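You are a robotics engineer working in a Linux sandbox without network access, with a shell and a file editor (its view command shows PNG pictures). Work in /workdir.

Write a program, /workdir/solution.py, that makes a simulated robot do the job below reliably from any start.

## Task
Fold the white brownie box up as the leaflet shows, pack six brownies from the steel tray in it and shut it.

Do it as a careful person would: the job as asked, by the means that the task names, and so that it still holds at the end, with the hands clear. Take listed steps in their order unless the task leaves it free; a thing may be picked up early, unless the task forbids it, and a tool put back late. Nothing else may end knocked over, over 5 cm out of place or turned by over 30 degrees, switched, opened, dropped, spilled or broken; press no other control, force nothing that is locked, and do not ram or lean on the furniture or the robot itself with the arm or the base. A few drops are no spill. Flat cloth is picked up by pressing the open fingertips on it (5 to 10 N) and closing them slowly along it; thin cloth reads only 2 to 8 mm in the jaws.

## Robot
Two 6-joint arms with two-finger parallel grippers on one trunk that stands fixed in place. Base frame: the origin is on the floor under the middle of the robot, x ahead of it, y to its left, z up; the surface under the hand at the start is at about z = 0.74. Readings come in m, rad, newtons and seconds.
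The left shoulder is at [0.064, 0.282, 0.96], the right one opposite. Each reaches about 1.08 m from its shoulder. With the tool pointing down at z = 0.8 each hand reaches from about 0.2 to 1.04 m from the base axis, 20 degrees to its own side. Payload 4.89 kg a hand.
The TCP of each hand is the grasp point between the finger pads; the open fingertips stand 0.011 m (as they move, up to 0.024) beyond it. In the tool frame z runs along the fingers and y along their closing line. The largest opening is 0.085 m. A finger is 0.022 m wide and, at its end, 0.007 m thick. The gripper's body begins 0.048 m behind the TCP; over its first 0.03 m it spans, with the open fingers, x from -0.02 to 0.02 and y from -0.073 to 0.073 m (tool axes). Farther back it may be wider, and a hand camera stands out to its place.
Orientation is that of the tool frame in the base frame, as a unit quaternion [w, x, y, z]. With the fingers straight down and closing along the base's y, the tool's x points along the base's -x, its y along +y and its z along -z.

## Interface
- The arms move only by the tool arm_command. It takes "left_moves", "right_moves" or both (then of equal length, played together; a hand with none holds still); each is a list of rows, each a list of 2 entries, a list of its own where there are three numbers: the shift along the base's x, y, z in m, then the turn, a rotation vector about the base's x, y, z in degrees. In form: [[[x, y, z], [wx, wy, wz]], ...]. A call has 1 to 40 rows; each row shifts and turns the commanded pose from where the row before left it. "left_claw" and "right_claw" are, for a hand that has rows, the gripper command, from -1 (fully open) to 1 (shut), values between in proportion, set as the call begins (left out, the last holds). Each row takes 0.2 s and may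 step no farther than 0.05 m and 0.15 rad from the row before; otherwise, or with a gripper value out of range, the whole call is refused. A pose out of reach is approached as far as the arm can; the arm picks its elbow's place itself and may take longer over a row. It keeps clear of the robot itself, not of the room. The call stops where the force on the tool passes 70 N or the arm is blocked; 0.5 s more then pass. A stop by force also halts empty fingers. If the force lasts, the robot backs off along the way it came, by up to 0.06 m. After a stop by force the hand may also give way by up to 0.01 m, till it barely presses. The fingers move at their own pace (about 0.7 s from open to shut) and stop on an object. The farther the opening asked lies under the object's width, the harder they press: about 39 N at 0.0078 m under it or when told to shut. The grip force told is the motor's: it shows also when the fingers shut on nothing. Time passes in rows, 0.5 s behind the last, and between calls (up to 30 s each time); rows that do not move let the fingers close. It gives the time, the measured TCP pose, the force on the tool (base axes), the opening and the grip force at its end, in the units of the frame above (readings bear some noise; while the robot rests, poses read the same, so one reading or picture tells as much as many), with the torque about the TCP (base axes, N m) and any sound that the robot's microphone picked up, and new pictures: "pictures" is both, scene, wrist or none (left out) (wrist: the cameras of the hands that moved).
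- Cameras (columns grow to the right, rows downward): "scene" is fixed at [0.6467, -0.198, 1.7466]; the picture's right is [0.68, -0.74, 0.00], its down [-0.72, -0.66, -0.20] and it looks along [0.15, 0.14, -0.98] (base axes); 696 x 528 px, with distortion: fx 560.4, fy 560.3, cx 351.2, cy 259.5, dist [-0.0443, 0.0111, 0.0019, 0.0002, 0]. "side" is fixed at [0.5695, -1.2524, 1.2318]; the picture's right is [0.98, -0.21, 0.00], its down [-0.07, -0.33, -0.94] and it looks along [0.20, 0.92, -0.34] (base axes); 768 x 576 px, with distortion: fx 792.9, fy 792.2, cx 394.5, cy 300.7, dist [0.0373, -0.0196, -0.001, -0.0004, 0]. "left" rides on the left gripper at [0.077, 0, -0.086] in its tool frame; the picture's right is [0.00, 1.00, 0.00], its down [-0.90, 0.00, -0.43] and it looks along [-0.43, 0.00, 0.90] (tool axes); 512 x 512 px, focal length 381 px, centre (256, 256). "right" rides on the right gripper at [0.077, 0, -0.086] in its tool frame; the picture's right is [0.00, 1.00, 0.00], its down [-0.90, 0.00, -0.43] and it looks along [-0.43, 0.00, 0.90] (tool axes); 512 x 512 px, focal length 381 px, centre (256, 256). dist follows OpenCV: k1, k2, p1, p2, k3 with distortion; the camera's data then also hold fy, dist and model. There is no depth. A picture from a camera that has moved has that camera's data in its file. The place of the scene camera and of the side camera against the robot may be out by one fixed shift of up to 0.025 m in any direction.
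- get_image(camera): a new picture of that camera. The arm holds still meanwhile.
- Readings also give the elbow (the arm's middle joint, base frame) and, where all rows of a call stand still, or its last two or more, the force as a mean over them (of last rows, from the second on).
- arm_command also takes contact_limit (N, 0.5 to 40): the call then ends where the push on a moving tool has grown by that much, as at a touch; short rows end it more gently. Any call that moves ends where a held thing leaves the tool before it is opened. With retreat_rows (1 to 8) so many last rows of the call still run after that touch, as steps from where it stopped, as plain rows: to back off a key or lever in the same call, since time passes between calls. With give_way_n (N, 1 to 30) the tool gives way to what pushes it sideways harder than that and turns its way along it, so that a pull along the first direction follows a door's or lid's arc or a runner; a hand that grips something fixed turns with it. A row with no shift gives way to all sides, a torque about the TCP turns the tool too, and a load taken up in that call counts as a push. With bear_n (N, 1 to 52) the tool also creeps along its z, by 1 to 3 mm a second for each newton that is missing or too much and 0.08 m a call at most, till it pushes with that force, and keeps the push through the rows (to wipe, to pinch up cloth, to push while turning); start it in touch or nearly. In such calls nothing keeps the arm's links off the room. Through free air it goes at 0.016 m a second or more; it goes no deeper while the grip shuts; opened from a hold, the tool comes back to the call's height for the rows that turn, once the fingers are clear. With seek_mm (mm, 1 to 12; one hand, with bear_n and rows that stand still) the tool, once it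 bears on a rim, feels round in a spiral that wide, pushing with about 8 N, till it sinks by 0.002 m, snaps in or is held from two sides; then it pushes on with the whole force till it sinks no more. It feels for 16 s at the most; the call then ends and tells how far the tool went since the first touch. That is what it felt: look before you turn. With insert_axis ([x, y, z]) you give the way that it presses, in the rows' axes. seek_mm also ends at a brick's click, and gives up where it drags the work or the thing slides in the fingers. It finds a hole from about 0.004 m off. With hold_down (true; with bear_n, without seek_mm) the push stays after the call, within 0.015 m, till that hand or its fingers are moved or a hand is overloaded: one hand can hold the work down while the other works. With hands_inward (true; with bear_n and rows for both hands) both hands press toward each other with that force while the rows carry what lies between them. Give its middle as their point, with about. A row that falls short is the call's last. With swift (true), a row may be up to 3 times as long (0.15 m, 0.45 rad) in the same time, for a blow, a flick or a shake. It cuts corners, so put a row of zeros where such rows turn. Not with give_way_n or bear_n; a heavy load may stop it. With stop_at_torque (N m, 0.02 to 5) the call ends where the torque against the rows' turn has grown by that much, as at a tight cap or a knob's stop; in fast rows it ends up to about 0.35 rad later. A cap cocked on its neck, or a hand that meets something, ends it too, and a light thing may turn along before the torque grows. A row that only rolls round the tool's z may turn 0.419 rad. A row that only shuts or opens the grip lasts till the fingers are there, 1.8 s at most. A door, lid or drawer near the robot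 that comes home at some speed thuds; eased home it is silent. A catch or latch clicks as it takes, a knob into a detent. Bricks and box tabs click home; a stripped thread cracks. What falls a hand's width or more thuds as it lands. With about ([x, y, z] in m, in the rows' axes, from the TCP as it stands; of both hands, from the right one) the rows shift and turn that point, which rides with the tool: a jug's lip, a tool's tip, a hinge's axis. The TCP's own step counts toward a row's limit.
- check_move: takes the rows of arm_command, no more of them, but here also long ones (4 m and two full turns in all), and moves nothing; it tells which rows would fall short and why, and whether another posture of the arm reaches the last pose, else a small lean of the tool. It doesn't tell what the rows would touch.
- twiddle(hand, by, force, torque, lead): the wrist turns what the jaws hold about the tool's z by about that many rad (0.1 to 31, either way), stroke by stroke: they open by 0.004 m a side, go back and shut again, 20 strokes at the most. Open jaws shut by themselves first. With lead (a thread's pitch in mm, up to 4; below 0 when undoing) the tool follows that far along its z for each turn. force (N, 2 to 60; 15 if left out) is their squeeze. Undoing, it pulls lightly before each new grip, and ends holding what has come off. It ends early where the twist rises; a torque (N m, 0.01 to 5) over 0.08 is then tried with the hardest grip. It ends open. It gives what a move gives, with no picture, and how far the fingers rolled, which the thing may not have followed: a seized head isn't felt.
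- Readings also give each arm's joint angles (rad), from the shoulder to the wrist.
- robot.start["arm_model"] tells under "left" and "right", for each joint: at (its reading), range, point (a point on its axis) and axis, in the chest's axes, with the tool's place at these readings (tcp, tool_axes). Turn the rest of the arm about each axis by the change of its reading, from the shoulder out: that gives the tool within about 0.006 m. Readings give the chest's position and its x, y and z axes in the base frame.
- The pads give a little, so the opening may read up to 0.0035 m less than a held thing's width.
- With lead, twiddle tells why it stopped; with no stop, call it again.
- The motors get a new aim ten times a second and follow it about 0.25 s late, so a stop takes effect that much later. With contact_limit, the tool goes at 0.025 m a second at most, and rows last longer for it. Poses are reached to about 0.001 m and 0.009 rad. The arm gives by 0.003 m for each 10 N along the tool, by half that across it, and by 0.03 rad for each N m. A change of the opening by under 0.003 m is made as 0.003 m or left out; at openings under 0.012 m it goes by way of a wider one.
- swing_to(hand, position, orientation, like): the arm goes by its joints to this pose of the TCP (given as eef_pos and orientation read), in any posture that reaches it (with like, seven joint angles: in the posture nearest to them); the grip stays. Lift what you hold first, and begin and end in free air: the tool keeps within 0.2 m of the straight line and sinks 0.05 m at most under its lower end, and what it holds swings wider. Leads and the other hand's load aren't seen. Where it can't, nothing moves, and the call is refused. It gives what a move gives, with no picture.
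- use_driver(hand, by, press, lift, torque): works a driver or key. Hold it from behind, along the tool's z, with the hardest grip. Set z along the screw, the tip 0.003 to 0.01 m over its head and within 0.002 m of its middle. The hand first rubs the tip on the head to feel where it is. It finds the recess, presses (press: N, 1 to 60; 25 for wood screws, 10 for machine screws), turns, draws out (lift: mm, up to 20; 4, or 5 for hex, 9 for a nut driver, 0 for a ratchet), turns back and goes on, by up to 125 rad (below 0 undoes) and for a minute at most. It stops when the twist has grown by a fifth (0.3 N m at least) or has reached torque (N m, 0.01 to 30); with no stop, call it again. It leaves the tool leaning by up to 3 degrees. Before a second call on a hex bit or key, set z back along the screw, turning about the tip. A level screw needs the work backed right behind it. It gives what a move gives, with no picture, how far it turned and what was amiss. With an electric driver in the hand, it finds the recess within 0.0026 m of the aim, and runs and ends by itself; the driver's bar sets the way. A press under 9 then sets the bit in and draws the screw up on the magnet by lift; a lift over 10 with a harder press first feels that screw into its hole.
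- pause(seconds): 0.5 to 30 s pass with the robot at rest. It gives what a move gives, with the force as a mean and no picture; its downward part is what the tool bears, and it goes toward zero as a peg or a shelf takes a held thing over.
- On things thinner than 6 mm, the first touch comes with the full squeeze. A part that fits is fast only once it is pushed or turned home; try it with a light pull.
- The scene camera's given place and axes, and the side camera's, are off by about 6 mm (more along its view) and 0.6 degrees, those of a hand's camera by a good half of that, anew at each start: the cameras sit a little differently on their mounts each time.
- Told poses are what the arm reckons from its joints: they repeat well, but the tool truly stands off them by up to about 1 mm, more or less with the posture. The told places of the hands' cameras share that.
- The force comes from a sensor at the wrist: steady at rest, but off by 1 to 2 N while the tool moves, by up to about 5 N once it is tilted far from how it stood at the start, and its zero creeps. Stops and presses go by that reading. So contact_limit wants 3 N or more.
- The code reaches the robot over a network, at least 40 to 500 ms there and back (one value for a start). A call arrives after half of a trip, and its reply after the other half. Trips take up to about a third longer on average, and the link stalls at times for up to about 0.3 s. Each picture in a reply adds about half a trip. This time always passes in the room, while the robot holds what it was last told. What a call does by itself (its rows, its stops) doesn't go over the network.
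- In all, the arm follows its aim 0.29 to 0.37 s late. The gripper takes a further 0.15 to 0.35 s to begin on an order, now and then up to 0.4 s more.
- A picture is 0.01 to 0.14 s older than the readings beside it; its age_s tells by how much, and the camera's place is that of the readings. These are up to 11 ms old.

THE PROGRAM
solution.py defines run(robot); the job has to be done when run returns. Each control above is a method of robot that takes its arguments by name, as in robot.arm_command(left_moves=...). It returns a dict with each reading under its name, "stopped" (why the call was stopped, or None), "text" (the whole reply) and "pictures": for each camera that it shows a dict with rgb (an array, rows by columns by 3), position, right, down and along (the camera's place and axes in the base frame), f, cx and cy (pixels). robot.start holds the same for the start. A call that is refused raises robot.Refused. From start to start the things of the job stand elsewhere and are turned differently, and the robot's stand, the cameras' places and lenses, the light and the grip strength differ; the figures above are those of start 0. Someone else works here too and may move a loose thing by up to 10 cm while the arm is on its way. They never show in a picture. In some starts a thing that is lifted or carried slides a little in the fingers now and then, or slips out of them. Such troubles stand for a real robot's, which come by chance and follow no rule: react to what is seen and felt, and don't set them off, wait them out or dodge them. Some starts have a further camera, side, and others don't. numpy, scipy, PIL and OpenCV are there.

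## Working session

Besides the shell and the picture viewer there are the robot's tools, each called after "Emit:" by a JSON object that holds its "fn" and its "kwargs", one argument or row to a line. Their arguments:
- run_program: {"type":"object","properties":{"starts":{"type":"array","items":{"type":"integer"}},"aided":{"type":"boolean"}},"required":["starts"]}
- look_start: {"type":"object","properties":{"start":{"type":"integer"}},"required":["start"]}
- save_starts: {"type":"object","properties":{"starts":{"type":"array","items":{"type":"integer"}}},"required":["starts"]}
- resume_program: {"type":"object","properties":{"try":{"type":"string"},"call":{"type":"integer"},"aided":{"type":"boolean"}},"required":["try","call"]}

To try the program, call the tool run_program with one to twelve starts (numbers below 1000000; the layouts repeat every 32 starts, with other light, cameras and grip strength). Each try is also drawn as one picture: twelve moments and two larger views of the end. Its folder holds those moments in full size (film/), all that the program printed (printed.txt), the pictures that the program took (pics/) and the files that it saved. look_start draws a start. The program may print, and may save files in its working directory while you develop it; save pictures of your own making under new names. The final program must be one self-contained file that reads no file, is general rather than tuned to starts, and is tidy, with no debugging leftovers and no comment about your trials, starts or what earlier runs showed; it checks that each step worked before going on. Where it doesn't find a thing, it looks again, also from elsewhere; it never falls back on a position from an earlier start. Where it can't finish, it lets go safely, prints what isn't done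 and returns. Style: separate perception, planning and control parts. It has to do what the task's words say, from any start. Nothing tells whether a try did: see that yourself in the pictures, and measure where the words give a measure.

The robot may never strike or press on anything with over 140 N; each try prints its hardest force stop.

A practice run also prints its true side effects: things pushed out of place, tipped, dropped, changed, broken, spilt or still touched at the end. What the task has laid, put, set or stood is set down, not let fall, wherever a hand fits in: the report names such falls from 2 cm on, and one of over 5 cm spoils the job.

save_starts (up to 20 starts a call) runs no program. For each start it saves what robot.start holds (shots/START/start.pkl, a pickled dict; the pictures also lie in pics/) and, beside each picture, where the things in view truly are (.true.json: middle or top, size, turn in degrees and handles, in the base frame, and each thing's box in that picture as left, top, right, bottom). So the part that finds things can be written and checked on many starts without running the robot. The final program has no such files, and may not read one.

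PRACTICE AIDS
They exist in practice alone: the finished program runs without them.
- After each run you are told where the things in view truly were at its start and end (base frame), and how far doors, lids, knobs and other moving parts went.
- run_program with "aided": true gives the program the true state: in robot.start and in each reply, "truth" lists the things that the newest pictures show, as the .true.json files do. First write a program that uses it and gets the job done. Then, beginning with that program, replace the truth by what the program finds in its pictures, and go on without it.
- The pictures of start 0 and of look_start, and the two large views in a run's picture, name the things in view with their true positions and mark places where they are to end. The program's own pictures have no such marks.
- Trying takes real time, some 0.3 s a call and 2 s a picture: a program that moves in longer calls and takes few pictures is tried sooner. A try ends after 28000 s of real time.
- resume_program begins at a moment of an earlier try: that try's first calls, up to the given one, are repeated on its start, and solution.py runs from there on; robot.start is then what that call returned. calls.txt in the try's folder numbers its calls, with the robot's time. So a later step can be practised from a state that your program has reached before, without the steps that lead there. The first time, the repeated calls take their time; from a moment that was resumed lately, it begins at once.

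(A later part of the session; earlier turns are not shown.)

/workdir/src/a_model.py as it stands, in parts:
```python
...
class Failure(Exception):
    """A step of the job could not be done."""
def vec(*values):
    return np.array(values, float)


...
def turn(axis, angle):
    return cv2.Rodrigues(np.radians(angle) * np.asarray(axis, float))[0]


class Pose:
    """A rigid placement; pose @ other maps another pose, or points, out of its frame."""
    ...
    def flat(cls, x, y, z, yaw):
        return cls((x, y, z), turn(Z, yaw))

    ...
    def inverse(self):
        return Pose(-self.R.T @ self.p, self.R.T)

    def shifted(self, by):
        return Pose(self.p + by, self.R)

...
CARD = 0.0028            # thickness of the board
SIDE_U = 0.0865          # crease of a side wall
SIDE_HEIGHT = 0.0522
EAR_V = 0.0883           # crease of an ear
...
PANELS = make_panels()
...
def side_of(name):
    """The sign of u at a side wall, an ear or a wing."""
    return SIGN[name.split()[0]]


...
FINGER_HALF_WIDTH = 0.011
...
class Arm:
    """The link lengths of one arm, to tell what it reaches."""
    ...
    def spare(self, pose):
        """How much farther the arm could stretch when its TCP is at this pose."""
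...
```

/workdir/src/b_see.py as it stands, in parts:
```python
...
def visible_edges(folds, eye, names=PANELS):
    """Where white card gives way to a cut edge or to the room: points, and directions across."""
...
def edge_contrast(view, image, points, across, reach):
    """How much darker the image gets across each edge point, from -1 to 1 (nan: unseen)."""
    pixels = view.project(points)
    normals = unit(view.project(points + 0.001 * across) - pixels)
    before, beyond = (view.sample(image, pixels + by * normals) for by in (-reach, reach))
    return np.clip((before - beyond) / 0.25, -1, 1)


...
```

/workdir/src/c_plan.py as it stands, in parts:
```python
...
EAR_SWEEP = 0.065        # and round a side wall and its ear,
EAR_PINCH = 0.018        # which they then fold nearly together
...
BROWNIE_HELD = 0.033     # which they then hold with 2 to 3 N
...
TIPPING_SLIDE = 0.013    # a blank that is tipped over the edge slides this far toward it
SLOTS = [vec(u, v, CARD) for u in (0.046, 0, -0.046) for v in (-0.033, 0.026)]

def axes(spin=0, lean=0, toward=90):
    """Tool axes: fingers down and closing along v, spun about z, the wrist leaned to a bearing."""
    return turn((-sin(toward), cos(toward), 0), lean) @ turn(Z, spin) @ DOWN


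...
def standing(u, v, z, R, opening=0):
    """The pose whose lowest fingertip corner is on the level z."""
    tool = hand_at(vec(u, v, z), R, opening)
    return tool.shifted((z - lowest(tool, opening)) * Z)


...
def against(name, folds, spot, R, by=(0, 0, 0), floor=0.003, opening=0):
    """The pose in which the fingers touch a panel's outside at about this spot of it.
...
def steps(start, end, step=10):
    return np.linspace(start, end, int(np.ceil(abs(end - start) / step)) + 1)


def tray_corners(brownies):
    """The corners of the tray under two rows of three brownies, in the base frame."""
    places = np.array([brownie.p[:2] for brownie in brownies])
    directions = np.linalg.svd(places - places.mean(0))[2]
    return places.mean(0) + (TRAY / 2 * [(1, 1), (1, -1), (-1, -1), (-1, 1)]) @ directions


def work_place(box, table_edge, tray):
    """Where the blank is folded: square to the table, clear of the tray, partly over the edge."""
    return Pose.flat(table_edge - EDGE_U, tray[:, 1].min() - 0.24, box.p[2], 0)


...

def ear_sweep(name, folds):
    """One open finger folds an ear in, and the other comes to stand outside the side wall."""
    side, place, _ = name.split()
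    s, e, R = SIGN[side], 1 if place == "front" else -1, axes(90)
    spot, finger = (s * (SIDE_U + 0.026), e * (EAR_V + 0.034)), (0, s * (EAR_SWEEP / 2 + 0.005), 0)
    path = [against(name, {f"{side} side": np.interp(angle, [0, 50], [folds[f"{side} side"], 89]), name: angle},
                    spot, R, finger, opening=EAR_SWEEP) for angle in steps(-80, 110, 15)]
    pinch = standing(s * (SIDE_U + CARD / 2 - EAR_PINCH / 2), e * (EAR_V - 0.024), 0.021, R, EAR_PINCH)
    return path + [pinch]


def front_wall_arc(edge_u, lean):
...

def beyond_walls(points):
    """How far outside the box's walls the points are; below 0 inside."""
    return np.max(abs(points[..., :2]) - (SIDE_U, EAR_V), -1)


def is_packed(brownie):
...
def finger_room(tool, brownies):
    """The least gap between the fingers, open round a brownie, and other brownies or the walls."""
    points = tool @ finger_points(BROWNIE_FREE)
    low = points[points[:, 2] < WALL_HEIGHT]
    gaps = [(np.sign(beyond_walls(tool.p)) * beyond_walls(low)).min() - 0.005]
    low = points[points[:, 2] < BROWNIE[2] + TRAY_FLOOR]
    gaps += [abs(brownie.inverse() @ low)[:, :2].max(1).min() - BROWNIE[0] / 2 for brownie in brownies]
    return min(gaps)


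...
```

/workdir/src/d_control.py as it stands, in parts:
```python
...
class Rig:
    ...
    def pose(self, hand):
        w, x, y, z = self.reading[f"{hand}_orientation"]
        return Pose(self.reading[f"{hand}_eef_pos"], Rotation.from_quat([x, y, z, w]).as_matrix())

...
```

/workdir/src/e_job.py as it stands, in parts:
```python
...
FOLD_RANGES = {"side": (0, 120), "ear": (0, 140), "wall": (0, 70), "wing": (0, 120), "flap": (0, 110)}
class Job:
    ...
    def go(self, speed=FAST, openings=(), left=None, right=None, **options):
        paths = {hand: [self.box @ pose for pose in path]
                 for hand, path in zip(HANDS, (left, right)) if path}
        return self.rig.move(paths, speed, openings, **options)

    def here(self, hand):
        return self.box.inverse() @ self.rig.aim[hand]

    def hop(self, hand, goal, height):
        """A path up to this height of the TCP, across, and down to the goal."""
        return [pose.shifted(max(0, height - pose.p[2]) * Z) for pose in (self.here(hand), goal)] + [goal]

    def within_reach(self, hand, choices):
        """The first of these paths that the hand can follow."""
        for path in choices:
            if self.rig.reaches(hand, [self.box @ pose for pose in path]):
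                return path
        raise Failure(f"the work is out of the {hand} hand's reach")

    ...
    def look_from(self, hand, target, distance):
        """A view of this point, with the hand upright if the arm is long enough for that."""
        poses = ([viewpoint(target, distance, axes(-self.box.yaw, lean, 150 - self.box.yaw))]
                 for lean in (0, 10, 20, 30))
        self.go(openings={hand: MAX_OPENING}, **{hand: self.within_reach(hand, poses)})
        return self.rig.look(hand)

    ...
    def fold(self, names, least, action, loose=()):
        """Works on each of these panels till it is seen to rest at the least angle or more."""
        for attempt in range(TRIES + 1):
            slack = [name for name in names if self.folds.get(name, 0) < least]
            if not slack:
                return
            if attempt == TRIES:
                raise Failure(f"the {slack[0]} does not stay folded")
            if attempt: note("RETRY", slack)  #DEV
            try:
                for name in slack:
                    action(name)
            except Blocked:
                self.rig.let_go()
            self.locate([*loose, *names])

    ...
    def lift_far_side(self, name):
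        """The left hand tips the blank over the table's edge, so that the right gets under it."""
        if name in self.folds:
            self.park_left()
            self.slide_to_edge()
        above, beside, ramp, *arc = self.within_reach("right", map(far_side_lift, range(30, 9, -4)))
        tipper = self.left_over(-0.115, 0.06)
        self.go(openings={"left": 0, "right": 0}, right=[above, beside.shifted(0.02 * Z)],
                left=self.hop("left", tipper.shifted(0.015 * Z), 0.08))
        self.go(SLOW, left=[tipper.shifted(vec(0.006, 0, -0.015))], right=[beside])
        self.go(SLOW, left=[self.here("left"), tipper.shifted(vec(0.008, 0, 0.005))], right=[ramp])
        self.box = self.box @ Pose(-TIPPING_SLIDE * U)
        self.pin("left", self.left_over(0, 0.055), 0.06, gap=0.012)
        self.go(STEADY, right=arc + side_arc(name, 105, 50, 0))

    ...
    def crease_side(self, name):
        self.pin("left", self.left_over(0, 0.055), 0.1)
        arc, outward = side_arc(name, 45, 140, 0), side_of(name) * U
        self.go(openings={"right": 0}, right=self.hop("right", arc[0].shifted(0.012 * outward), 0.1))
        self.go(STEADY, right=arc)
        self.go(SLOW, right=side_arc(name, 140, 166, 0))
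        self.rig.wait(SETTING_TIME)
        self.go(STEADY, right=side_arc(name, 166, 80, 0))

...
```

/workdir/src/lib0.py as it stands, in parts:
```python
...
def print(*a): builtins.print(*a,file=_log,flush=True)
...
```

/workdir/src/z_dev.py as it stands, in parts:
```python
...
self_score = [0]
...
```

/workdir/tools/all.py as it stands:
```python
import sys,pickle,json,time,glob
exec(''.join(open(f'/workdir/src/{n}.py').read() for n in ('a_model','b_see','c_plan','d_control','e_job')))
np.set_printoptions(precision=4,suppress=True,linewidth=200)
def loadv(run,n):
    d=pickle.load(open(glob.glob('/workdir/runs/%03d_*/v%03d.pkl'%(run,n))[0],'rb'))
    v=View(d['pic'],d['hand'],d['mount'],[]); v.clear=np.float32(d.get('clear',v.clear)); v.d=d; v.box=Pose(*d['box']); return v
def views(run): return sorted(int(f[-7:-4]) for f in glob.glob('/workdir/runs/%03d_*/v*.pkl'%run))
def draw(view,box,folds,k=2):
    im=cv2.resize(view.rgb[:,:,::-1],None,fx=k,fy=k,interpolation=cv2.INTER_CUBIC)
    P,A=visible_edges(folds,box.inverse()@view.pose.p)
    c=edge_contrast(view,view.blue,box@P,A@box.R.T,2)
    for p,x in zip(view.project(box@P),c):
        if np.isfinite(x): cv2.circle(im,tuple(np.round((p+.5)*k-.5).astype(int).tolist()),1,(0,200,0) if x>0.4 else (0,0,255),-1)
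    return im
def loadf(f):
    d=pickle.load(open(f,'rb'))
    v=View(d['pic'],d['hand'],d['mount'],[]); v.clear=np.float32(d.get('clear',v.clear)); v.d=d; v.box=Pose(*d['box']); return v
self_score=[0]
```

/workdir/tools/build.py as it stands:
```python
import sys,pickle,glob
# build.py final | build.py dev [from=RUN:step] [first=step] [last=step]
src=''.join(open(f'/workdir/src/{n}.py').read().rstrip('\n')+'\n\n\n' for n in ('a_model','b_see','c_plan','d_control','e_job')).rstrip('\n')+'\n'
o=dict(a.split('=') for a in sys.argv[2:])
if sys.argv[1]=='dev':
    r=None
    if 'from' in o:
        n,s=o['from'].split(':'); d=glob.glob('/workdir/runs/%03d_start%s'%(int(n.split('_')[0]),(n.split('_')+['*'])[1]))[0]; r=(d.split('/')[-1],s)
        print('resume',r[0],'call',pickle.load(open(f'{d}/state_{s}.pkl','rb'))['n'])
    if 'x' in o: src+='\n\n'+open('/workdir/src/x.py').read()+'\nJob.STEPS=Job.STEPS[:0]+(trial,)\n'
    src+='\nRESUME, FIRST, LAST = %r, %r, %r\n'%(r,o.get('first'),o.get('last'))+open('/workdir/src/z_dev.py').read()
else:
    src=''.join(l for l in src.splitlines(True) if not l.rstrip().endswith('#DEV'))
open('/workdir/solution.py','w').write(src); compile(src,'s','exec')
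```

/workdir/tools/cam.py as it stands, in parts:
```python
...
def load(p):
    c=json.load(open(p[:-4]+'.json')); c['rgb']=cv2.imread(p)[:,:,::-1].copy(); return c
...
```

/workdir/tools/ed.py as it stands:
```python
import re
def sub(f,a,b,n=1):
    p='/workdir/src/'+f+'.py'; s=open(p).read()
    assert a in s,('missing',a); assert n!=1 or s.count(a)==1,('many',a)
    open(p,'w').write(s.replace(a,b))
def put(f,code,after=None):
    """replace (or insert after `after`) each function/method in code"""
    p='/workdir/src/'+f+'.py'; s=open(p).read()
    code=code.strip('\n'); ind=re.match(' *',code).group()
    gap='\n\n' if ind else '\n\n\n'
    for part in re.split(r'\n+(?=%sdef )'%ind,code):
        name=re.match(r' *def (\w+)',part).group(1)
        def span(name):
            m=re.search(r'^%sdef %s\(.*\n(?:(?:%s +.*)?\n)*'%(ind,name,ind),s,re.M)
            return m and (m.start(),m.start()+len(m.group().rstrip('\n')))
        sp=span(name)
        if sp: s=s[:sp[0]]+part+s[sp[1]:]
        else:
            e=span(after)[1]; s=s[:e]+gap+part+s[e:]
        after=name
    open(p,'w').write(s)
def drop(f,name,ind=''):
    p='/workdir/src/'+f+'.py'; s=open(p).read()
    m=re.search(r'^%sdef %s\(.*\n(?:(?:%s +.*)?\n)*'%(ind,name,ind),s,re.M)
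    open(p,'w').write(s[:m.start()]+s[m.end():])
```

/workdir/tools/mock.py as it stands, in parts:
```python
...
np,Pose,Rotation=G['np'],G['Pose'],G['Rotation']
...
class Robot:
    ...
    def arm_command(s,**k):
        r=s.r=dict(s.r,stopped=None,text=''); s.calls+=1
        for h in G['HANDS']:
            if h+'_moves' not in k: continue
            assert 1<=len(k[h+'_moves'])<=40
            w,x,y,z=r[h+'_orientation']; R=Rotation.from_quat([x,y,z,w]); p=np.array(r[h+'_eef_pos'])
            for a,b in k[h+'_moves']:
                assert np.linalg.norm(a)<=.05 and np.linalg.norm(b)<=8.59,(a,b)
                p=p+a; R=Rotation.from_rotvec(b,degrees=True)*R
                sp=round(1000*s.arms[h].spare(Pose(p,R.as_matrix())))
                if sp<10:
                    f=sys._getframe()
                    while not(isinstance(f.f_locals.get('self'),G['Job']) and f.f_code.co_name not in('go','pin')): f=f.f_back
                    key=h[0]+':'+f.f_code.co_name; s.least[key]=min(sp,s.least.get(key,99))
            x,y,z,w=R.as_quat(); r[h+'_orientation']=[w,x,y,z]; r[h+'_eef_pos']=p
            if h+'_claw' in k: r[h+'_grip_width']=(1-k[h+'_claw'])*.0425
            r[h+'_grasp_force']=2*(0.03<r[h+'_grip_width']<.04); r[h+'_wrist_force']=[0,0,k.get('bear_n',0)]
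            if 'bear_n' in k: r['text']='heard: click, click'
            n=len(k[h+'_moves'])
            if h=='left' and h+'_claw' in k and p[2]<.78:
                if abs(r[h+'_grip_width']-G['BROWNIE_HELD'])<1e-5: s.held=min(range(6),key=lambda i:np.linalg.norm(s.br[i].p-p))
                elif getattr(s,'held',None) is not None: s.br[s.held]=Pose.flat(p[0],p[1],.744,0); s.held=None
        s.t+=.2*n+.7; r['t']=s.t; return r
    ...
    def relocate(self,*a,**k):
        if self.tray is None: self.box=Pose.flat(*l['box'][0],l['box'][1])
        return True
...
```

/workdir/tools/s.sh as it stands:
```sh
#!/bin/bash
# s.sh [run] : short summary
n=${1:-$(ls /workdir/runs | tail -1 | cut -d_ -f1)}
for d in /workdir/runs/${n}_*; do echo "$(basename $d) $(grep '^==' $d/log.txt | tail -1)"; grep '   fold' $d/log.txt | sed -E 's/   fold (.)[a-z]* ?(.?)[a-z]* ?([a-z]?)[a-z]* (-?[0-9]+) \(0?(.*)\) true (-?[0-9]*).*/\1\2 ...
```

```bash
cd /workdir && sed -i 's/s.br\[s.held\]=Pose.flat(p\[0\],p\[1\],.744,0)/s.br[s.held]=Pose.flat(*(p+R.apply([0,0,.023]))[:2],.744,0)/' tools/mock.py && sed -i 's/for u in (0.046, 0, -0.046)/for u in (0.049, 0, -0.049)/' src/c_plan.py && python3 tools/build.py dev; python3 tools/mock.py $(seq 0 31)
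```

```text
0 t471 ; 1 t484 ; 2 t482 ; 3 t481 ; 4 t399 ; 5 t480 ; 6 t482 ; 7 t484 ; 8 t401 ; 9 t481 ; 10 t482 ; 11 t482 ; 12 t482 ; 13 t485 ; 14 t480 ; 15 t483 ; 16 t481 ; 17 t479 ; 18 t480 ; 19 t487 ; 20 t483 ; 21 t481 ; 22 t486 ; 23 t480 ; 24 t397 ; 25 t486 ; 26 t485 ; 27 t481 ; 28 t481 ; 29 t479 ; 30 t481 ; 31 t393 ; 
  File "solution.py", line 913, in within_reach
    raise Failure(f"the work is out of the {hand} hand's reach")
Failure: the work is out of the left hand's reach
  File "solution.py", line 913, in within_reach
    raise Failure(f"the work is out of the {hand} hand's reach")
Failure: the work is out of the left hand's reach
  File "solution.py", line 913, in within_reach
    raise Failure(f"the work is out of the {hand} hand's reach")
Failure: the work is out of the left hand's reach
  File "solution.py", line 913, in within_reach
    raise Failure(f"the work is out of the {hand} hand's reach")
Failure: the work is out of the left hand's reach
```

```bash
cd /workdir && cat > /tmp/t.py <<'EOF'
exec(open('/workdir/tools/all.py').read())
for lean in (8,15,22):
    hold = standing(0, 0, 0.003, axes(0, lean, 180), BROWNIE_HELD)
    print(lean,[round(1000*finger_room(hold.shifted(s),[])) for s in SLOTS])
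EOF
python3 /tmp/t.py; python3 tools/mock.py 31 >/dev/null; grep -E "transfer" /tmp/m/log.txt | grep -E "3.\..\) .*w33" | cut -c1-70 | awk 'NR%1==0'
```

```text
8 [0, 7, 0, 7, 0, 7]
15 [-2, 5, -2, 5, -2, 5]
22 [-4, 3, -4, 3, -4, 3]
#172 321s transfer L(4 202 31.5) F(0 0 0) w33.0 g2
#175 326s transfer L(46 26 30.8) F(0 0 0) w33.0 g2
#185 337s transfer L(72 197 31.5) F(0 0 0) w33.0 g2
#188 342s transfer L(-3 -33 30.8) F(0 0 0) w33.0 g2
#198 353s transfer L(140 193 31.5) F(0 0 0) w33.0 g2
#201 358s transfer L(-3 26 30.8) F(0 0 0) w33.0 g2
#211 368s transfer L(8 262 31.5) F(0 0 0) w33.0 g2
#214 374s transfer L(-52 -33 30.8) F(0 0 0) w33.0 g2
#224 384s transfer L(76 257 31.5) F(0 0 0) w33.0 g2
#227 390s transfer L(-52 26 30.8) F(0 0 0) w33.0 g2
```

```bash
cd /workdir && python3 - <<'EOF'
exec(open('/workdir/tools/ed.py').read())
put('c_plan','''
def beyond_walls(points):
    """How far the points are beyond the inner faces of the box's walls; below 0 inside."""
    return np.max(abs(points[..., :2] - (0, -0.0017)) - 0.085, -1)
''')
sub('c_plan','''    gaps = [(np.sign(beyond_walls(tool.p)) * beyond_walls(low)).min() - 0.005]''','''    inside = beyond_walls(tool.p) < 0
    gaps = [-beyond_walls(low).max() - 0.001 if inside else beyond_walls(low).min() - 0.012]''')
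sub('c_plan','for v in (-0.033, 0.026)','for v in (-0.031, 0.0275)')
EOF
python3 /tmp/t.py; python3 tools/build.py dev; python3 tools/mock.py 4 8 24 31 21 25
```

```text
8 [4, 4, 4, 4, 4, 4]
15 [3, 3, 3, 3, 3, 3]
22 [1, 1, 1, 1, 1, 1]
4 t483 ; 8 t485 ; 24 t482 ; 31 t477 ; 21 t481 ; 25 t486 ; 
```

Emit:
{"fn": "run_program", "kwargs": {
  "starts": [3,8,26,21],
  "aided": true
}}

```text
start 3: the program ran to its end; ended at 68 s after 38 calls; force stops 0; side effects: none; picture: runs/041_start3/film.png
truly, at the start (base frame, m): white brownie box middle [0.819, -0.061, 0.741], turned 172.0 degrees; brownie middle [0.91, 0.233, 0.753], turned -93.0 degrees; white brownie box inside top [0.818, -0.063, 0.743], turned 172.0 degrees; brownie middle [0.977, 0.226, 0.753], turned -96.0 degrees; brownie middle [0.842, 0.241, 0.753], turned -99.0 degrees; brownie middle [0.836, 0.181, 0.753], turned -96.0 degrees; brownie middle [0.903, 0.174, 0.753], turned -99.0 degrees; brownie middle [0.971, 0.166, 0.753], turned -93.0 degrees; white brownie box right lid wing middle [0.686, -0.28, 0.741], turned to 0.0 degrees (shut 90.0, open 0.0); white brownie box right back ear middle [0.691, -0.163, 0.741], turned to 0.0 degrees (shut 90.0, open 0.0); white brownie box lid middle [0.788, -0.291, 0.741], turned to 0.0 degrees (shut 90.0, open 0.0); white brownie box back wall middle [0.803, -0.179, 0.741], turned to -0.0 degrees (shut 90.0, open 0.0); white brownie box right side middle [0.707, -0.046, 0.741], turned to -0.0 degrees (shut 90.0, open 0.0); white brownie box lid flap middle [0.774, -0.398, 0.741], turned to 0.0 degrees (shut 90.0, open 0.0); white brownie box left lid wing middle [0.889, -0.308, 0.741], turned to 0.0 degrees (shut 90.0, open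 0.0); white brownie box left back ear middle [0.915, -0.193, 0.741], turned to 0.0 degrees (shut 90.0, open 0.0)
truly, at the end (base frame, m): white brownie box middle [0.744, -0.115, 0.741], turned 180.0 degrees; brownie middle [0.91, 0.233, 0.753], turned -93.0 degrees; white brownie box inside top [0.744, -0.117, 0.743], turned 180.0 degrees; brownie middle [0.977, 0.226, 0.753], turned -96.0 degrees; brownie middle [0.842, 0.241, 0.753], turned -99.0 degrees; brownie middle [0.836, 0.181, 0.753], turned -96.0 degrees; brownie middle [0.903, 0.174, 0.753], turned -99.0 degrees; brownie middle [0.971, 0.166, 0.753], turned -93.0 degrees; white brownie box back wall middle [0.744, -0.233, 0.742], turned to 0.0 degrees (shut 90.0, open 0.0); white brownie box right back ear middle [0.631, -0.232, 0.742], turned to 0.1 degrees (shut 90.0, open 0.0); steel tray middle [0.906, 0.203, 0.745], turned -96.0 degrees; white brownie box right side middle [0.631, -0.115, 0.742], turned to 0.1 degrees (shut 90.0, open 0.0); white brownie box left back ear middle [0.857, -0.233, 0.742], turned to 0.0 degrees (shut 90.0, open 0.0); white brownie box lid middle [0.743, -0.346, 0.741], turned to -0.0 degrees (shut 90.0, open 0.0); white brownie box left side middle [0.857, -0.116, 0.742], turned to 0.1 degrees (shut 90.0, open 0.0); white brownie box right lid wing middle [0.64, -0.349, 0.741], turned to -0.0 degrees (shut 90.0, open 0.0)
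truly, parts that move: white brownie box right lid wing turns from 90 (shut) to 0 (open) degrees: 0 at the start, 0 to 0 on the way, -0 at the end; white brownie box right back ear turns from 90 (shut) to 0 (open) degrees: 0 at the start, 0 to 0.1 on the way, 0.1 at the end; white brownie box lid turns from 90 (shut) to 0 (open) degrees: 0 at the start, 0 to 0 on the way, -0 at the end; white brownie box back wall turns from 90 (shut) to 0 (open) degrees: -0 at the start, -0 to -0 on the way, 0 at the end; white brownie box right side turns from 90 (shut) to 0 (open) degrees: -0 at the start, -0 to 0.1 on the way, 0.1 at the end; white brownie box lid flap turns from 90 (shut) to 0 (open) degrees: 0 at the start, 0 to 0 on the way, 0 at the end; white brownie box left lid wing turns from 90 (shut) to 0 (open) degrees: 0 at the start, 0 to 0 on the way, 0 at the end; white brownie box left back ear turns from 90 (shut) to 0 (open) degrees: 0 at the start, 0 to 0 on the way, 0 at the end

start 8: the program ran to its end; ended at 197 s after 109 calls; force stops 0; side effects: brownie box is still touched; picture: runs/041_start8/film.png
truly, at the start (base frame, m): white brownie box middle [0.774, -0.285, 0.741], turned -156.0 degrees; brownie middle [0.768, 0.06, 0.753], turned 167.0 degrees; white brownie box inside top [0.774, -0.287, 0.743], turned -156.0 degrees; brownie middle [0.692, 0.01, 0.753], turned 167.0 degrees; brownie middle [0.75, -0.006, 0.753], turned 164.0 degrees; brownie middle [0.728, 0.141, 0.753], turned 164.0 degrees; brownie middle [0.786, 0.125, 0.753], turned 161.0 degrees; brownie middle [0.71, 0.076, 0.753], turned 161.0 degrees; white brownie box right side middle [0.67, -0.331, 0.741], turned to -0.0 degrees (shut 90.0,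 open 0.0); white brownie box right back ear middle [0.717, -0.438, 0.741], turned to 0.0 degrees (shut 90.0, open 0.0); white brownie box back wall middle [0.821, -0.394, 0.741], turned to -0.0 degrees (shut 90.0, open 0.0); white brownie box right front ear middle [0.623, -0.223, 0.741], turned to -0.0 degrees (shut 90.0, open 0.0); white brownie box front wall middle [0.726, -0.177, 0.741], turned to -0.0 degrees (shut 90.0, open 0.0); white brownie box left side middle [0.877, -0.24, 0.741], turned to -0.0 degrees (shut 90.0, open 0.0); white brownie box wall top middle [0.714, -0.15, 0.741], turned to -0.0 degrees (shut 90.0, open 0.0); white brownie box left back ear middle [0.924, -0.348, 0.741], turned to 0.0 degrees (shut 90.0, open 0.0)
truly, at the end (base frame, m): white brownie box middle [0.648, -0.296, 0.741], turned 179.0 degrees; brownie middle [0.768, 0.06, 0.753], turned 167.0 degrees; white brownie box inside top [0.648, -0.298, 0.743], turned 179.0 degrees; brownie middle [0.692, 0.01, 0.753], turned 167.0 degrees; brownie middle [0.75, -0.006, 0.753], turned 164.0 degrees; brownie middle [0.728, 0.141, 0.753], turned 164.0 degrees; brownie middle [0.786, 0.125, 0.753], turned 161.0 degrees; brownie middle [0.71, 0.076, 0.753], turned 161.0 degrees; white brownie box front wall middle [0.65, -0.178, 0.742], turned to 0.1 degrees (shut 90.0, open 0.0); white brownie box wall top middle [0.651, -0.148, 0.742], turned to -0.0 degrees (shut 90.0, open 0.0); white brownie box right front ear middle [0.537, -0.176, 0.742], turned to 0.1 degrees (shut 90.0, open 0.0); white brownie box inner wall middle [0.652, -0.118, 0.742], turned to -0.0 degrees (shut 90.0, open 0.0); white brownie box right side middle [0.535, -0.294, 0.742], turned to 0.0 degrees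 (shut 90.0, open 0.0); white brownie box left front ear middle [0.75, -0.181, 0.765], turned to 0.1 degrees (shut 90.0, open 0.0); white brownie box left side middle [0.747, -0.298, 0.765], turned to 60.6 degrees (shut 90.0, open 0.0); white brownie box back wall middle [0.645, -0.414, 0.741], turned to 0.0 degrees (shut 90.0, open 0.0)
truly, parts that move: white brownie box right side turns from 90 (shut) to 0 (open) degrees: -0 at the start, -0 to 0.1 on the way, 0 at the end; white brownie box right back ear turns from 90 (shut) to 0 (open) degrees: 0 at the start, 0 to 0 on the way, 0 at the end; white brownie box back wall turns from 90 (shut) to 0 (open) degrees: -0 at the start, -0 to -0 on the way, 0 at the end; white brownie box right front ear turns from 90 (shut) to 0 (open) degrees: -0 at the start, -0 to 0.2 on the way, 0.1 at the end; white brownie box front wall turns from 90 (shut) to 0 (open) degrees: -0 at the start, -0 to 0.1 on the way, 0.1 at the end; white brownie box left side turns from 90 (shut) to 0 (open) degrees: -0 at the start, -0 to 69.2 on the way, 60.6 at the end; white brownie box wall top turns from 90 (shut) to 0 (open) degrees: -0 at the start, -0 to -0 on the way, -0 at the end; white brownie box left back ear turns from 90 (shut) to 0 (open) degrees: 0 at the start, 0 to 0 on the way, 0 at the end

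start 26: the program ran to its end; ended at 189 s after 108 calls; force stops 0; side effects: brownie box is still touched; picture: runs/041_start26/film.png
truly, at the start (base frame, m): white brownie box middle [0.759, -0.096, 0.741], turned 145.0 degrees; brownie middle [0.729, 0.199, 0.753], turned -95.0 degrees; white brownie box inside top [0.758, -0.097, 0.743], turned 145.0 degrees; brownie middle [0.661, 0.202, 0.753], turned -92.0 degrees; brownie middle [0.799, 0.256, 0.753], turned -92.0 degrees; brownie middle [0.797, 0.196, 0.753], turned -89.0 degrees; brownie middle [0.663, 0.262, 0.753], turned -95.0 degrees; brownie middle [0.731, 0.259, 0.753], turned -89.0 degrees; white brownie box right back ear middle [0.599, -0.128, 0.741], turned to 0.0 degrees (shut 90.0, open 0.0); white brownie box right side middle [0.666, -0.031, 0.741], turned to 0.0 degrees (shut 90.0, open 0.0); white brownie box right lid wing middle [0.54, -0.229, 0.741], turned to 0.0 degrees (shut 90.0, open 0.0); white brownie box back wall middle [0.691, -0.193, 0.741], turned to -0.0 degrees (shut 90.0, open 0.0); white brownie box lid middle [0.626, -0.286, 0.741], turned to -0.0 degrees (shut 90.0, open 0.0); white brownie box right front ear middle [0.733, 0.065, 0.741], turned to -0.0 degrees (shut 90.0, open 0.0); steel tray middle [0.73, 0.229, 0.745], turned -92.0 degrees; white brownie box front wall middle [0.827, 0.001, 0.741], turned to -0.0 degrees (shut 90.0, open 0.0)
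truly, at the end (base frame, m): white brownie box middle [0.645, -0.08, 0.741], turned 180.0 degrees; brownie middle [0.729, 0.199, 0.753], turned -95.0 degrees; white brownie box inside top [0.645, -0.082, 0.743], turned 180.0 degrees; brownie middle [0.661, 0.202, 0.753], turned -92.0 degrees; brownie middle [0.799, 0.256, 0.753], turned -92.0 degrees; brownie middle [0.797, 0.196, 0.753], turned -89.0 degrees; brownie middle [0.663, 0.262, 0.753], turned -95.0 degrees; brownie middle [0.731, 0.259, 0.753], turned -89.0 degrees; white brownie box front wall middle [0.646, 0.038, 0.742], turned to 0.1 degrees (shut 90.0, open 0.0); white brownie box wall top middle [0.647, 0.068, 0.742], turned to -0.0 degrees (shut 90.0, open 0.0); white brownie box right front ear middle [0.533, 0.038, 0.742], turned to 0.0 degrees (shut 90.0, open 0.0); white brownie box inner wall middle [0.647, 0.098, 0.742], turned to -0.0 degrees (shut 90.0, open 0.0); white brownie box right side middle [0.532, -0.079, 0.742], turned to 0.0 degrees (shut 90.0, open 0.0); white brownie box left front ear middle [0.746, 0.037, 0.764], turned to 0.0 degrees (shut 90.0, open 0.0); white brownie box left side middle [0.745, -0.081, 0.765], turned to 59.7 degrees (shut 90.0, open 0.0); white brownie box back wall middle [0.645, -0.198, 0.741], turned to 0.0 degrees (shut 90.0, open 0.0)
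truly, parts that move: white brownie box right back ear turns from 90 (shut) to 0 (open) degrees: 0 at the start, 0 to 0.1 on the way, 0 at the end; white brownie box right side turns from 90 (shut) to 0 (open) degrees: 0 at the start, 0 to 0.1 on the way, 0 at the end; white brownie box right lid wing turns from 90 (shut) to 0 (open) degrees: 0 at the start, 0 to 0 on the way, 0 at the end; white brownie box back wall turns from 90 (shut) to 0 (open) degrees: -0 at the start, -0 to -0 on the way, 0 at the end; white brownie box lid turns from 90 (shut) to 0 (open) degrees: -0 at the start, -0 to -0 on the way, 0 at the end; white brownie box right front ear turns from 90 (shut) to 0 (open) degrees: -0 at the start, -0 to -0 on the way, 0 at the end; white brownie box front wall turns from 90 (shut) to 0 (open) degrees: -0 at the start, -0 to 0.1 on the way, 0.1 at the end; white brownie box left back ear turns from 90 (shut) to 0 (open) degrees: 0 at the start, 0 to 0 on the way, 0 at the end

start 21: the program ran to its end; ended at 186 s after 109 calls; force stops 0; side effects: brownie box is still touched; picture: runs/041_start21/film.png
truly, at the start (base frame, m): white brownie box middle [0.806, -0.299, 0.741], turned 171.0 degrees; brownie middle [0.879, 0.075, 0.753], turned 82.0 degrees; white brownie box inside top [0.806, -0.301, 0.743], turned 171.0 degrees; brownie middle [0.811, 0.084, 0.753], turned 79.0 degrees; brownie middle [0.744, 0.094, 0.753], turned 85.0 degrees; brownie middle [0.871, 0.016, 0.753], turned 79.0 degrees; brownie middle [0.736, 0.034, 0.753], turned 82.0 degrees; brownie middle [0.803, 0.025, 0.753], turned 85.0 degrees; white brownie box right side middle [0.695, -0.282, 0.741], turned to 0.0 degrees (shut 90.0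, open 0.0); white brownie box right front ear middle [0.713, -0.166, 0.741], turned to -0.0 degrees (shut 90.0, open 0.0); white brownie box right back ear middle [0.677, -0.398, 0.741], turned to 0.0 degrees (shut 90.0, open 0.0); steel tray middle [0.807, 0.055, 0.745], turned 82.0 degrees; white brownie box front wall middle [0.825, -0.182, 0.741], turned to -0.0 degrees (shut 90.0, open 0.0); white brownie box right lid wing middle [0.669, -0.515, 0.741], turned to 0.0 degrees (shut 90.0, open 0.0); white brownie box wall top middle [0.829, -0.153, 0.741], turned to -0.0 degrees (shut 90.0, open 0.0); white brownie box back wall middle [0.788, -0.416, 0.741], turned to -0.0 degrees (shut 90.0, open 0.0)
truly, at the end (base frame, m): white brownie box middle [0.647, -0.265, 0.741], turned -180.0 degrees; brownie middle [0.879, 0.075, 0.753], turned 82.0 degrees; white brownie box inside top [0.647, -0.267, 0.743], turned -180.0 degrees; brownie middle [0.811, 0.084, 0.753], turned 79.0 degrees; brownie middle [0.744, 0.094, 0.753], turned 85.0 degrees; brownie middle [0.871, 0.016, 0.753], turned 79.0 degrees; brownie middle [0.736, 0.034, 0.753], turned 82.0 degrees; brownie middle [0.803, 0.025, 0.753], turned 85.0 degrees; white brownie box front wall middle [0.647, -0.147, 0.742], turned to 0.1 degrees (shut 90.0, open 0.0); white brownie box wall top middle [0.647, -0.117, 0.742], turned to -0.0 degrees (shut 90.0, open 0.0); white brownie box right front ear middle [0.534, -0.148, 0.742], turned to 0.0 degrees (shut 90.0, open 0.0); white brownie box inner wall middle [0.647, -0.088, 0.742], turned to -0.0 degrees (shut 90.0, open 0.0); white brownie box right side middle [0.534, -0.265, 0.742], turned to 0.0 degrees (shut 90.0, open 0.0); white brownie box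 left front ear middle [0.746, -0.147, 0.765], turned to 0.1 degrees (shut 90.0, open 0.0); white brownie box left side middle [0.747, -0.265, 0.765], turned to 60.5 degrees (shut 90.0, open 0.0); white brownie box back wall middle [0.647, -0.383, 0.741], turned to 0.0 degrees (shut 90.0, open 0.0)
truly, parts that move: white brownie box right side turns from 90 (shut) to 0 (open) degrees: 0 at the start, 0 to 0.1 on the way, 0 at the end; white brownie box right front ear turns from 90 (shut) to 0 (open) degrees: -0 at the start, -0 to -0 on the way, 0 at the end; white brownie box right back ear turns from 90 (shut) to 0 (open) degrees: 0 at the start, 0 to 0 on the way, 0 at the end; white brownie box front wall turns from 90 (shut) to 0 (open) degrees: -0 at the start, -0 to 0.1 on the way, 0.1 at the end; white brownie box right lid wing turns from 90 (shut) to 0 (open) degrees: 0 at the start, 0 to 0 on the way, -0 at the end; white brownie box wall top turns from 90 (shut) to 0 (open) degrees: -0 at the start, -0 to -0 on the way, -0 at the end; white brownie box back wall turns from 90 (shut) to 0 (open) degrees: -0 at the start, -0 to -0 on the way, 0 at the end; white brownie box lid turns from 90 (shut) to 0 (open) degrees: 0 at the start, 0 to 0 on the way, 0 at the end
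```

```bash
cd /workdir && tools/s.sh
```

```text
041_start21 == raise_sides after call 36 real 73
fs 19/46(.58) fs 8/58(.60) fs 6/60(.60) 
RETRY ['far side']
RETRY ['far side']
    raise Failure(f"the {slack[0]} does not stay folded")
<run_path>.Failure: the far side does not stay folded
real 244 {ns: 0 nfe: 0 nbe: 0 fw: 0 nlw: 0 wt: 0 bw: 0 lid: 0 fbe: 0 fs: 60 flw: 0 lf: 0 iw: 0 ffe: 0}
041_start26 == raise_sides after call 36 real 85
fs 23/42(.57) fs 9/57(.65) fs 7/59(.63) 
RETRY ['far side']
RETRY ['far side']
    raise Failure(f"the {slack[0]} does not stay folded")
<run_path>.Failure: the far side does not stay folded
real 250 {nbe: 0 ns: 0 nlw: 0 bw: 0 lid: 0 nfe: 0 fw: 0 fbe: 0 flw: 0 fs: 60 lf: 0 wt: 0 iw: 0 ffe: 0}
041_start3 == raise_sides after call 36 real 74

    above, beside, ramp, *arc = self.within_reach("right", map(far_side_lift, range(30, 9, -4)))
  File "solution.py", line 914, in within_reach
    raise Failure(f"the work is out of the {hand} hand's reach")
<run_path>.Failure: the work is out of the right hand's reach
real 77 {nlw: 0 nbe: 0 lid: 0 bw: 0 ns: 0 lf: 0 flw: 0 fbe: 0 nfe: 0 fs: 0 fw: 0 wt: 0 iw: 0 ffe: 0}
041_start8 == raise_sides after call 42 real 97
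fs 20/47(.63) fs 10/58(.61) fs 8/60(.60) 
RETRY ['far side']
RETRY ['far side']
    raise Failure(f"the {slack[0]} does not stay folded")
<run_path>.Failure: the far side does not stay folded
real 264 {ns: 0 nbe: 0 bw: 0 nfe: 0 fw: 0 fs: 61 wt: 0 fbe: 0 nlw: 0 lid: 0 flw: 0 lf: 0 iw: 0 ffe: 0}
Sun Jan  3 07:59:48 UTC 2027
```

```bash
cd /workdir && cat > /tmp/t.py <<'EOF'
exec(open('/workdir/tools/all.py').read())
L=pickle.load(open('/workdir/tools/layouts.pkl','rb'))
for l in L: l['edge']=min((.598,.648,.698),key=lambda e:abs(e-.008-l['edge']))
pickle.dump(L,open('/workdir/tools/layouts.pkl','wb'))
for n in range(32):
    l=L[n]; st=pickle.load(open(f'/workdir/shots/{n}/start.pkl','rb')); A=Arm(st,'right')
    if l['edge']<.6: continue
    br=[Pose.flat(x,y,.744,a) for x,y,a in l['br']]; box=work_place(Pose((0,0,.74)),l['edge'],tray_corners(br))
    sp=lambda R:round(1000*A.spare(box@standing(SIDE_U+.065,-.045,.003,R)))
    print(n,A.shoulder.round(2),box.p[:2].round(2),[sp(axes(0,a,0)) for a in (0,10,20,30)],[[sp(turn(V,a)@axes(0,b,-90)) for a in (20,30)] for b in (30,45,55)],[[sp(axes(s,a,0)) for a in (20,)] for s in (90,-90)])
EOF
python3 /tmp/t.py; sed -n '/== raise_sides/,+9p' runs/041_start8/log.txt | cut -c1-150; grep edge runs/041*/log.txt | grep mounts | cut -c1-45
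```

```text
1 [ 0.06 -0.42  0.96] [ 0.69 -0.08] [86, 40, -7, -54] [[42, -1], [65, 27], [78, 46]] [[-7], [-7]]
2 [ 0.06 -0.42  0.96] [ 0.69 -0.16] [114, 66, 17, -31] [[52, 8], [68, 29], [76, 43]] [[17], [17]]
3 [ 0.06 -0.42  0.96] [ 0.74 -0.11] [51, 4, -44, -92] [[-3, -46], [17, -21], [28, -5]] [[-44], [-44]]
4 [ 0.06 -0.42  0.96] [ 0.69 -0.23] [129, 80, 31, -18] [[54, 9], [64, 26], [69, 36]] [[31], [31]]
11 [ 0.06 -0.42  0.96] [ 0.69 -0.17] [116, 68, 20, -29] [[53, 8], [68, 29], [75, 42]] [[20], [20]]
13 [ 0.06 -0.42  0.96] [ 0.69 -0.07] [83, 36, -11, -58] [[40, -3], [63, 26], [77, 45]] [[-11], [-11]]
17 [ 0.06 -0.42  0.96] [ 0.69 -0.16] [113, 65, 16, -32] [[52, 8], [68, 30], [77, 44]] [[16], [16]]
18 [ 0.06 -0.42  0.96] [ 0.69 -0.05] [78, 32, -15, -62] [[38, -5], [62, 25], [76, 45]] [[-15], [-15]]
24 [ 0.06 -0.42  0.96] [ 0.69 -0.22] [127, 79, 29, -20] [[54, 10], [65, 26], [70, 37]] [[29], [29]]
29 [ 0.06 -0.42  0.96] [ 0.69 -0.21] [126, 77, 28, -21] [[54, 9], [65, 27], [71, 38]] [[28], [28]]
30 [ 0.06 -0.42  0.96] [ 0.69 -0.21] [125, 76, 27, -22] [[54, 10], [66, 28], [72, 39]] [[27], [27]]
31 [ 0.06 -0.42  0.96] [ 0.69 -0.22] [127, 78, 29, -20] [[54, 9], [64, 26], [70, 37]] [[29], [29]]
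== raise_sides after call 42 real 97
#43 82s lift_far_side L(-118 72 42.1) F(1 -1 0) w0.0 R(164 -45 49.6) F(1 0 -0) w0.0 B(1 1 0 y0 t0)
#44 84s lift_far_side L(-112 72 12.0) F(1 -0 1) w0.0 R(164 -46 28.8) F(1 1 0) w0.0 B(-1 1 13 y0 t15)
#45 86s lift_far_side L(-109 72 32.2) F(1 0 0) w0.0 R(140 -44 29.4) F(1 0 0) w0.0 B(-9 2 8 y1 t10)
#46 87s pin L(-3 67 51.1) F(1 -0 0) w0.0 B(3 2 7 y1 t10)
#47 88s pin L(-3 66 38.8) F(2 0 0) w0.0
#48 90s pin L(-3 65 25.2) F(-3 0 20) w0.0 B(1 1 1 y0 t1) fs=20
#49 92s pin L(-3 66 24.0) F(-4 2 29) w0.0 B(1 1 0 y0 t0) fs=24
#50 96s lift_far_side R(131 -45 47.1) F(-0 -0 1) w0.0 B(0 0 0 y-1 t0) fs=51
#51 98s locate R(132 -45 46.6) F(-0 -0 0) w0.0
runs/041_start21/log.txt:edge 0.5990000000000
runs/041_start26/log.txt:edge 0.5985000000000
runs/041_start3/log.txt:edge 0.69600000000000
runs/041_start8/log.txt:edge 0.59800000000000
```

```bash
cd /workdir && python3 - <<'EOF'
exec(open('/workdir/tools/ed.py').read())
put('c_plan','''
def side_arc(name, start, end, lean=0, rake=0):
    """Folds a side wall. While it is low, the fingers lean outward as a ramp under its rim."""
    s, path = side_of(name), []
    for angle in steps(start, end):
        radius, overlap = (np.interp(angle, [90, 140], ends) for ends in ([SIDE_HEIGHT, 0.044], [0.018, 0]))
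        R = turn(s * V, np.interp(angle, [35, 90], [lean, 0])) @ axes(0, rake, -90)
        tool = against(name, {name: angle}, (s * (SIDE_U + radius), -0.045), R,
                       (s * FINGER_HALF_WIDTH, 0, -overlap), floor=0.003 if s > 0 else -1)
        path.append(tool.shifted(np.interp(angle, [125, 150], [0, -0.006]) * Z))
    return path


def far_side_lift(lean, rake):
    """Down beyond the far side wall, in under its rim when the blank is tipped, and up with it."""
    arc = side_arc("far side", 30, 110, lean, rake) + side_arc("far side", 110, 50, 0, rake)
    ramp = standing(SIDE_U + 0.046 - 0.0001 * lean, -0.045, 0.003, arc[0].R)
    return [ramp.shifted(vec(0.022, 0, 0.04)), ramp.shifted(0.022 * U), ramp] + arc
''')
sub('e_job','''self.within_reach("right", map(far_side_lift, range(30, 9, -4)))''','''self.within_reach("right", lifts)''')
sub('e_job','''        above, beside, ramp''','''        lifts = (far_side_lift(*lean) for lean in ((30, 0), (30, 42), (25, 42), (20, 45), (15, 45)))
        above, beside, ramp''')
sub('e_job','right=arc + side_arc(name, 105, 50, 0))','right=arc)')
for a in ('105, 50','45, 140','140, 166','166, 80'): sub('e_job','side_arc(name, %s, 0)'%a,'side_arc(name, %s)'%a)
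put('b_see','''
def measure_fold(views, box, folds, name, low, high, names):
    """The angle of a crease that puts these panels where they are seen; low if they aren't."""
    def agreement(angle):
        values = []
        for view in views:
            points, across = visible_edges({**folds, name: angle}, box.inverse() @ view.pose.p, names)
            values.extend(edge_contrast(view, view.pallor, box @ points, across @ box.R.T, 1.5))
        return np.nansum(values) / (np.isfinite(values).sum() + 10)

    coarse = max(np.arange(low, high + 0.1, 2), key=agreement)
    score, angle = max((agreement(a), a) for a in coarse + np.arange(-1.4, 1.5, 0.7))
    self_score[0] = score  #DEV
    return angle if score > 0.05 else low
''')
put('e_job','''
    def locate(self, loose=(), v=-0.08):
        """Looks at the box from above and finds it anew by all but the loose panels."""
        self.go(right=self.hop("right", self.here("right"), 0.095 if self.folds else 0.04)[:1])
        for distance, shift in ((0.4, 0), (0.47, 0.05), (0.47, -0.05)):
            view = self.look_from("right", (v + shift) * V, distance)
            if self.relocate(view, loose=loose) or self.relocate(view, 0.15, 40, loose):
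                return view
        raise Failure("the box is lost from sight")

    def measure(self, loose):
        """Finds the box, and from two sides the folds of the loose panels."""
        v = -0.2 if "back wall" in loose else -0.08
        views = [self.locate(loose, v), self.look_from("right", vec(0.11, v, 0), 0.36)]
        for name in loose:
            names = [name, "lid"] if name == "back wall" else [name]
            low, high = FOLD_RANGES[name.split()[-1]]
            self.folds[name] = measure_fold(views, self.box, self.folds, name, low, high, names)
''')
sub('e_job','self.locate([*loose, *names])','self.measure([*loose, *names])')
EOF
python3 tools/build.py dev from=41_3:raise_sides; python3 tools/mock.py 3 18 8
```

```text
resume 041_start3 call 36
3 t487 r:sweep_ear+0; 18 t487 ; 8 t492 ; 
```

```bash
cd /workdir && python3 - <<'EOF'
exec(open('/workdir/tools/ed.py').read())
put('c_plan','''
def ear_sweep(name, folds):
    """One open finger folds an ear in, and the other comes to stand outside the side wall."""
    s, e, side = side_of(name), 1 if "front" in name else -1, PANELS[name].parent
    spot, finger = (s * (SIDE_U + 0.026), e * (EAR_V + 0.034)), (0, s * (EAR_SWEEP / 2 + 0.005), 0)
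    path = [against(name, {side: np.interp(angle, [0, 50], [folds[side], 89]), name: angle}, spot,
                    axes(90, np.interp(angle, [-80, 20], [9, 0]), 90 + 90 * s), finger, opening=EAR_SWEEP)
            for angle in steps(-80, 110, 15)]
    u = s * (SIDE_U + CARD / 2 - EAR_PINCH / 2)
    return path + [standing(u, e * (EAR_V - 0.024), 0.021, axes(90), EAR_PINCH)]
''')
EOF
python3 tools/build.py dev from=41_3:raise_sides; python3 tools/mock.py 3 18 8
```

```text
resume 041_start3 call 36
3 t487 ; 18 t487 ; 8 t492 ; 
```

Emit:
{"fn": "resume_program", "kwargs": {
  "try": "041_start3",
  "call": 36,
  "aided": true
}}

```text
start 3: the program ran to its end; ended at 235 s after 77 calls; force stops 0; side effects: brownie box is still touched; picture: runs/042_start3/film.png
truly, at the start (base frame, m): white brownie box middle [0.819, -0.061, 0.741], turned 172.0 degrees; brownie middle [0.91, 0.233, 0.753], turned -93.0 degrees; white brownie box inside top [0.818, -0.063, 0.743], turned 172.0 degrees; brownie middle [0.977, 0.226, 0.753], turned -96.0 degrees; brownie middle [0.842, 0.241, 0.753], turned -99.0 degrees; brownie middle [0.836, 0.181, 0.753], turned -96.0 degrees; brownie middle [0.903, 0.174, 0.753], turned -99.0 degrees; brownie middle [0.971, 0.166, 0.753], turned -93.0 degrees; white brownie box right lid wing middle [0.686, -0.28, 0.741], turned to 0.0 degrees (shut 90.0, open 0.0); white brownie box right back ear middle [0.691, -0.163, 0.741], turned to 0.0 degrees (shut 90.0, open 0.0); white brownie box lid middle [0.788, -0.291, 0.741], turned to 0.0 degrees (shut 90.0, open 0.0); white brownie box back wall middle [0.803, -0.179, 0.741], turned to -0.0 degrees (shut 90.0, open 0.0); white brownie box right side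 middle [0.707, -0.046, 0.741], turned to -0.0 degrees (shut 90.0, open 0.0); white brownie box lid flap middle [0.774, -0.398, 0.741], turned to 0.0 degrees (shut 90.0, open 0.0); white brownie box left lid wing middle [0.889, -0.308, 0.741], turned to 0.0 degrees (shut 90.0, open 0.0); white brownie box left back ear middle [0.915, -0.193, 0.741], turned to 0.0 degrees (shut 90.0, open 0.0)
truly, at the end (base frame, m): white brownie box middle [0.731, -0.083, 0.741], turned 168.0 degrees; brownie middle [0.91, 0.233, 0.753], turned -93.0 degrees; white brownie box inside top [0.73, -0.085, 0.743], turned 168.0 degrees; brownie middle [0.977, 0.226, 0.753], turned -96.0 degrees; brownie middle [0.842, 0.241, 0.753], turned -99.0 degrees; brownie middle [0.836, 0.181, 0.753], turned -96.0 degrees; brownie middle [0.903, 0.174, 0.753], turned -99.0 degrees; brownie middle [0.971, 0.166, 0.753], turned -93.0 degrees; white brownie box front wall middle [0.755, 0.032, 0.742], turned to 0.8 degrees (shut 90.0, open 0.0); white brownie box right side middle [0.648, -0.065, 0.768], turned to 93.6 degrees (shut 90.0, open 0.0); white brownie box wall top middle [0.762, 0.062, 0.742], turned to 0.0 degrees (shut 90.0, open 0.0); white brownie box left side middle [0.817, -0.102, 0.768], turned to 86.8 degrees (shut 90.0, open 0.0); white brownie box right front ear middle [0.651, 0.046, 0.769], turned to -42.6 degrees (shut 90.0, open 0.0); white brownie box left front ear middle [0.859, 0.002, 0.767], turned to -42.4 degrees (shut 90.0, open 0.0); white brownie box inner wall middle [0.768, 0.09, 0.743], turned to 0.0 degrees (shut 90.0, open 0.0); white brownie box left back ear middle [0.769, -0.183, 0.77], turned to 86.7 degrees (shut 90.0, open 0.0)
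truly, parts that move: white brownie box right lid wing turns from 90 (shut) to 0 (open) degrees: 0 at the start, 0 to 0 on the way, -0 at the end; white brownie box right back ear turns from 90 (shut) to 0 (open) degrees: 0 at the start, -78.3 to 16.6 on the way, 4.2 at the end; white brownie box lid turns from 90 (shut) to 0 (open) degrees: 0 at the start, 0 to 0 on the way, -0 at the end; white brownie box back wall turns from 90 (shut) to 0 (open) degrees: -0 at the start, -7.7 to 0.4 on the way, 0 at the end; white brownie box right side turns from 90 (shut) to 0 (open) degrees: -0 at the start, -0 to 161 on the way, 93.6 at the end; white brownie box lid flap turns from 90 (shut) to 0 (open) degrees: 0 at the start, 0 to 0 on the way, 0 at the end; white brownie box left lid wing turns from 90 (shut) to 0 (open) degrees: 0 at the start, 0 to 0 on the way, 0 at the end; white brownie box left back ear turns from 90 (shut) to 0 (open) degrees: 0 at the start, -78 to 163.2 on the way, 86.7 at the end
```

```bash
cd /workdir && tools/s.sh
```

```text
042_start3 == fold_ears after call 71 real 198
fs 43/47(.75) fs 45/47(.76) ns 46/45(.36) ns 94/93(.25) fs 93/93(.68) ns 95/93(.23) fs 82/83(.70) nbe 1/1(.27) fbe 88/86(.38) ns 95/93(.24) fs 85/86(.62) nbe -1/-4(.08) fbe 88/86(.43) ns 94/93(.21) fs 85/86(.60) nbe 5/4(.24) fbe 88/86(.33) 
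RETRY ['near back ear']
RETRY ['near back ear']
    raise Failure(f"the {slack[0]} does not stay folded")
<run_path>.Failure: the near back ear does not stay folded
real 340 {nlw: 0 nbe: 4 lid: 0 bw: 0 ns: 94 lf: 0 flw: 0 fbe: 87 nfe: -43 fs: 87 fw: 1 wt: 0 iw: 0 ffe: -42}
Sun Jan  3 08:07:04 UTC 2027
```

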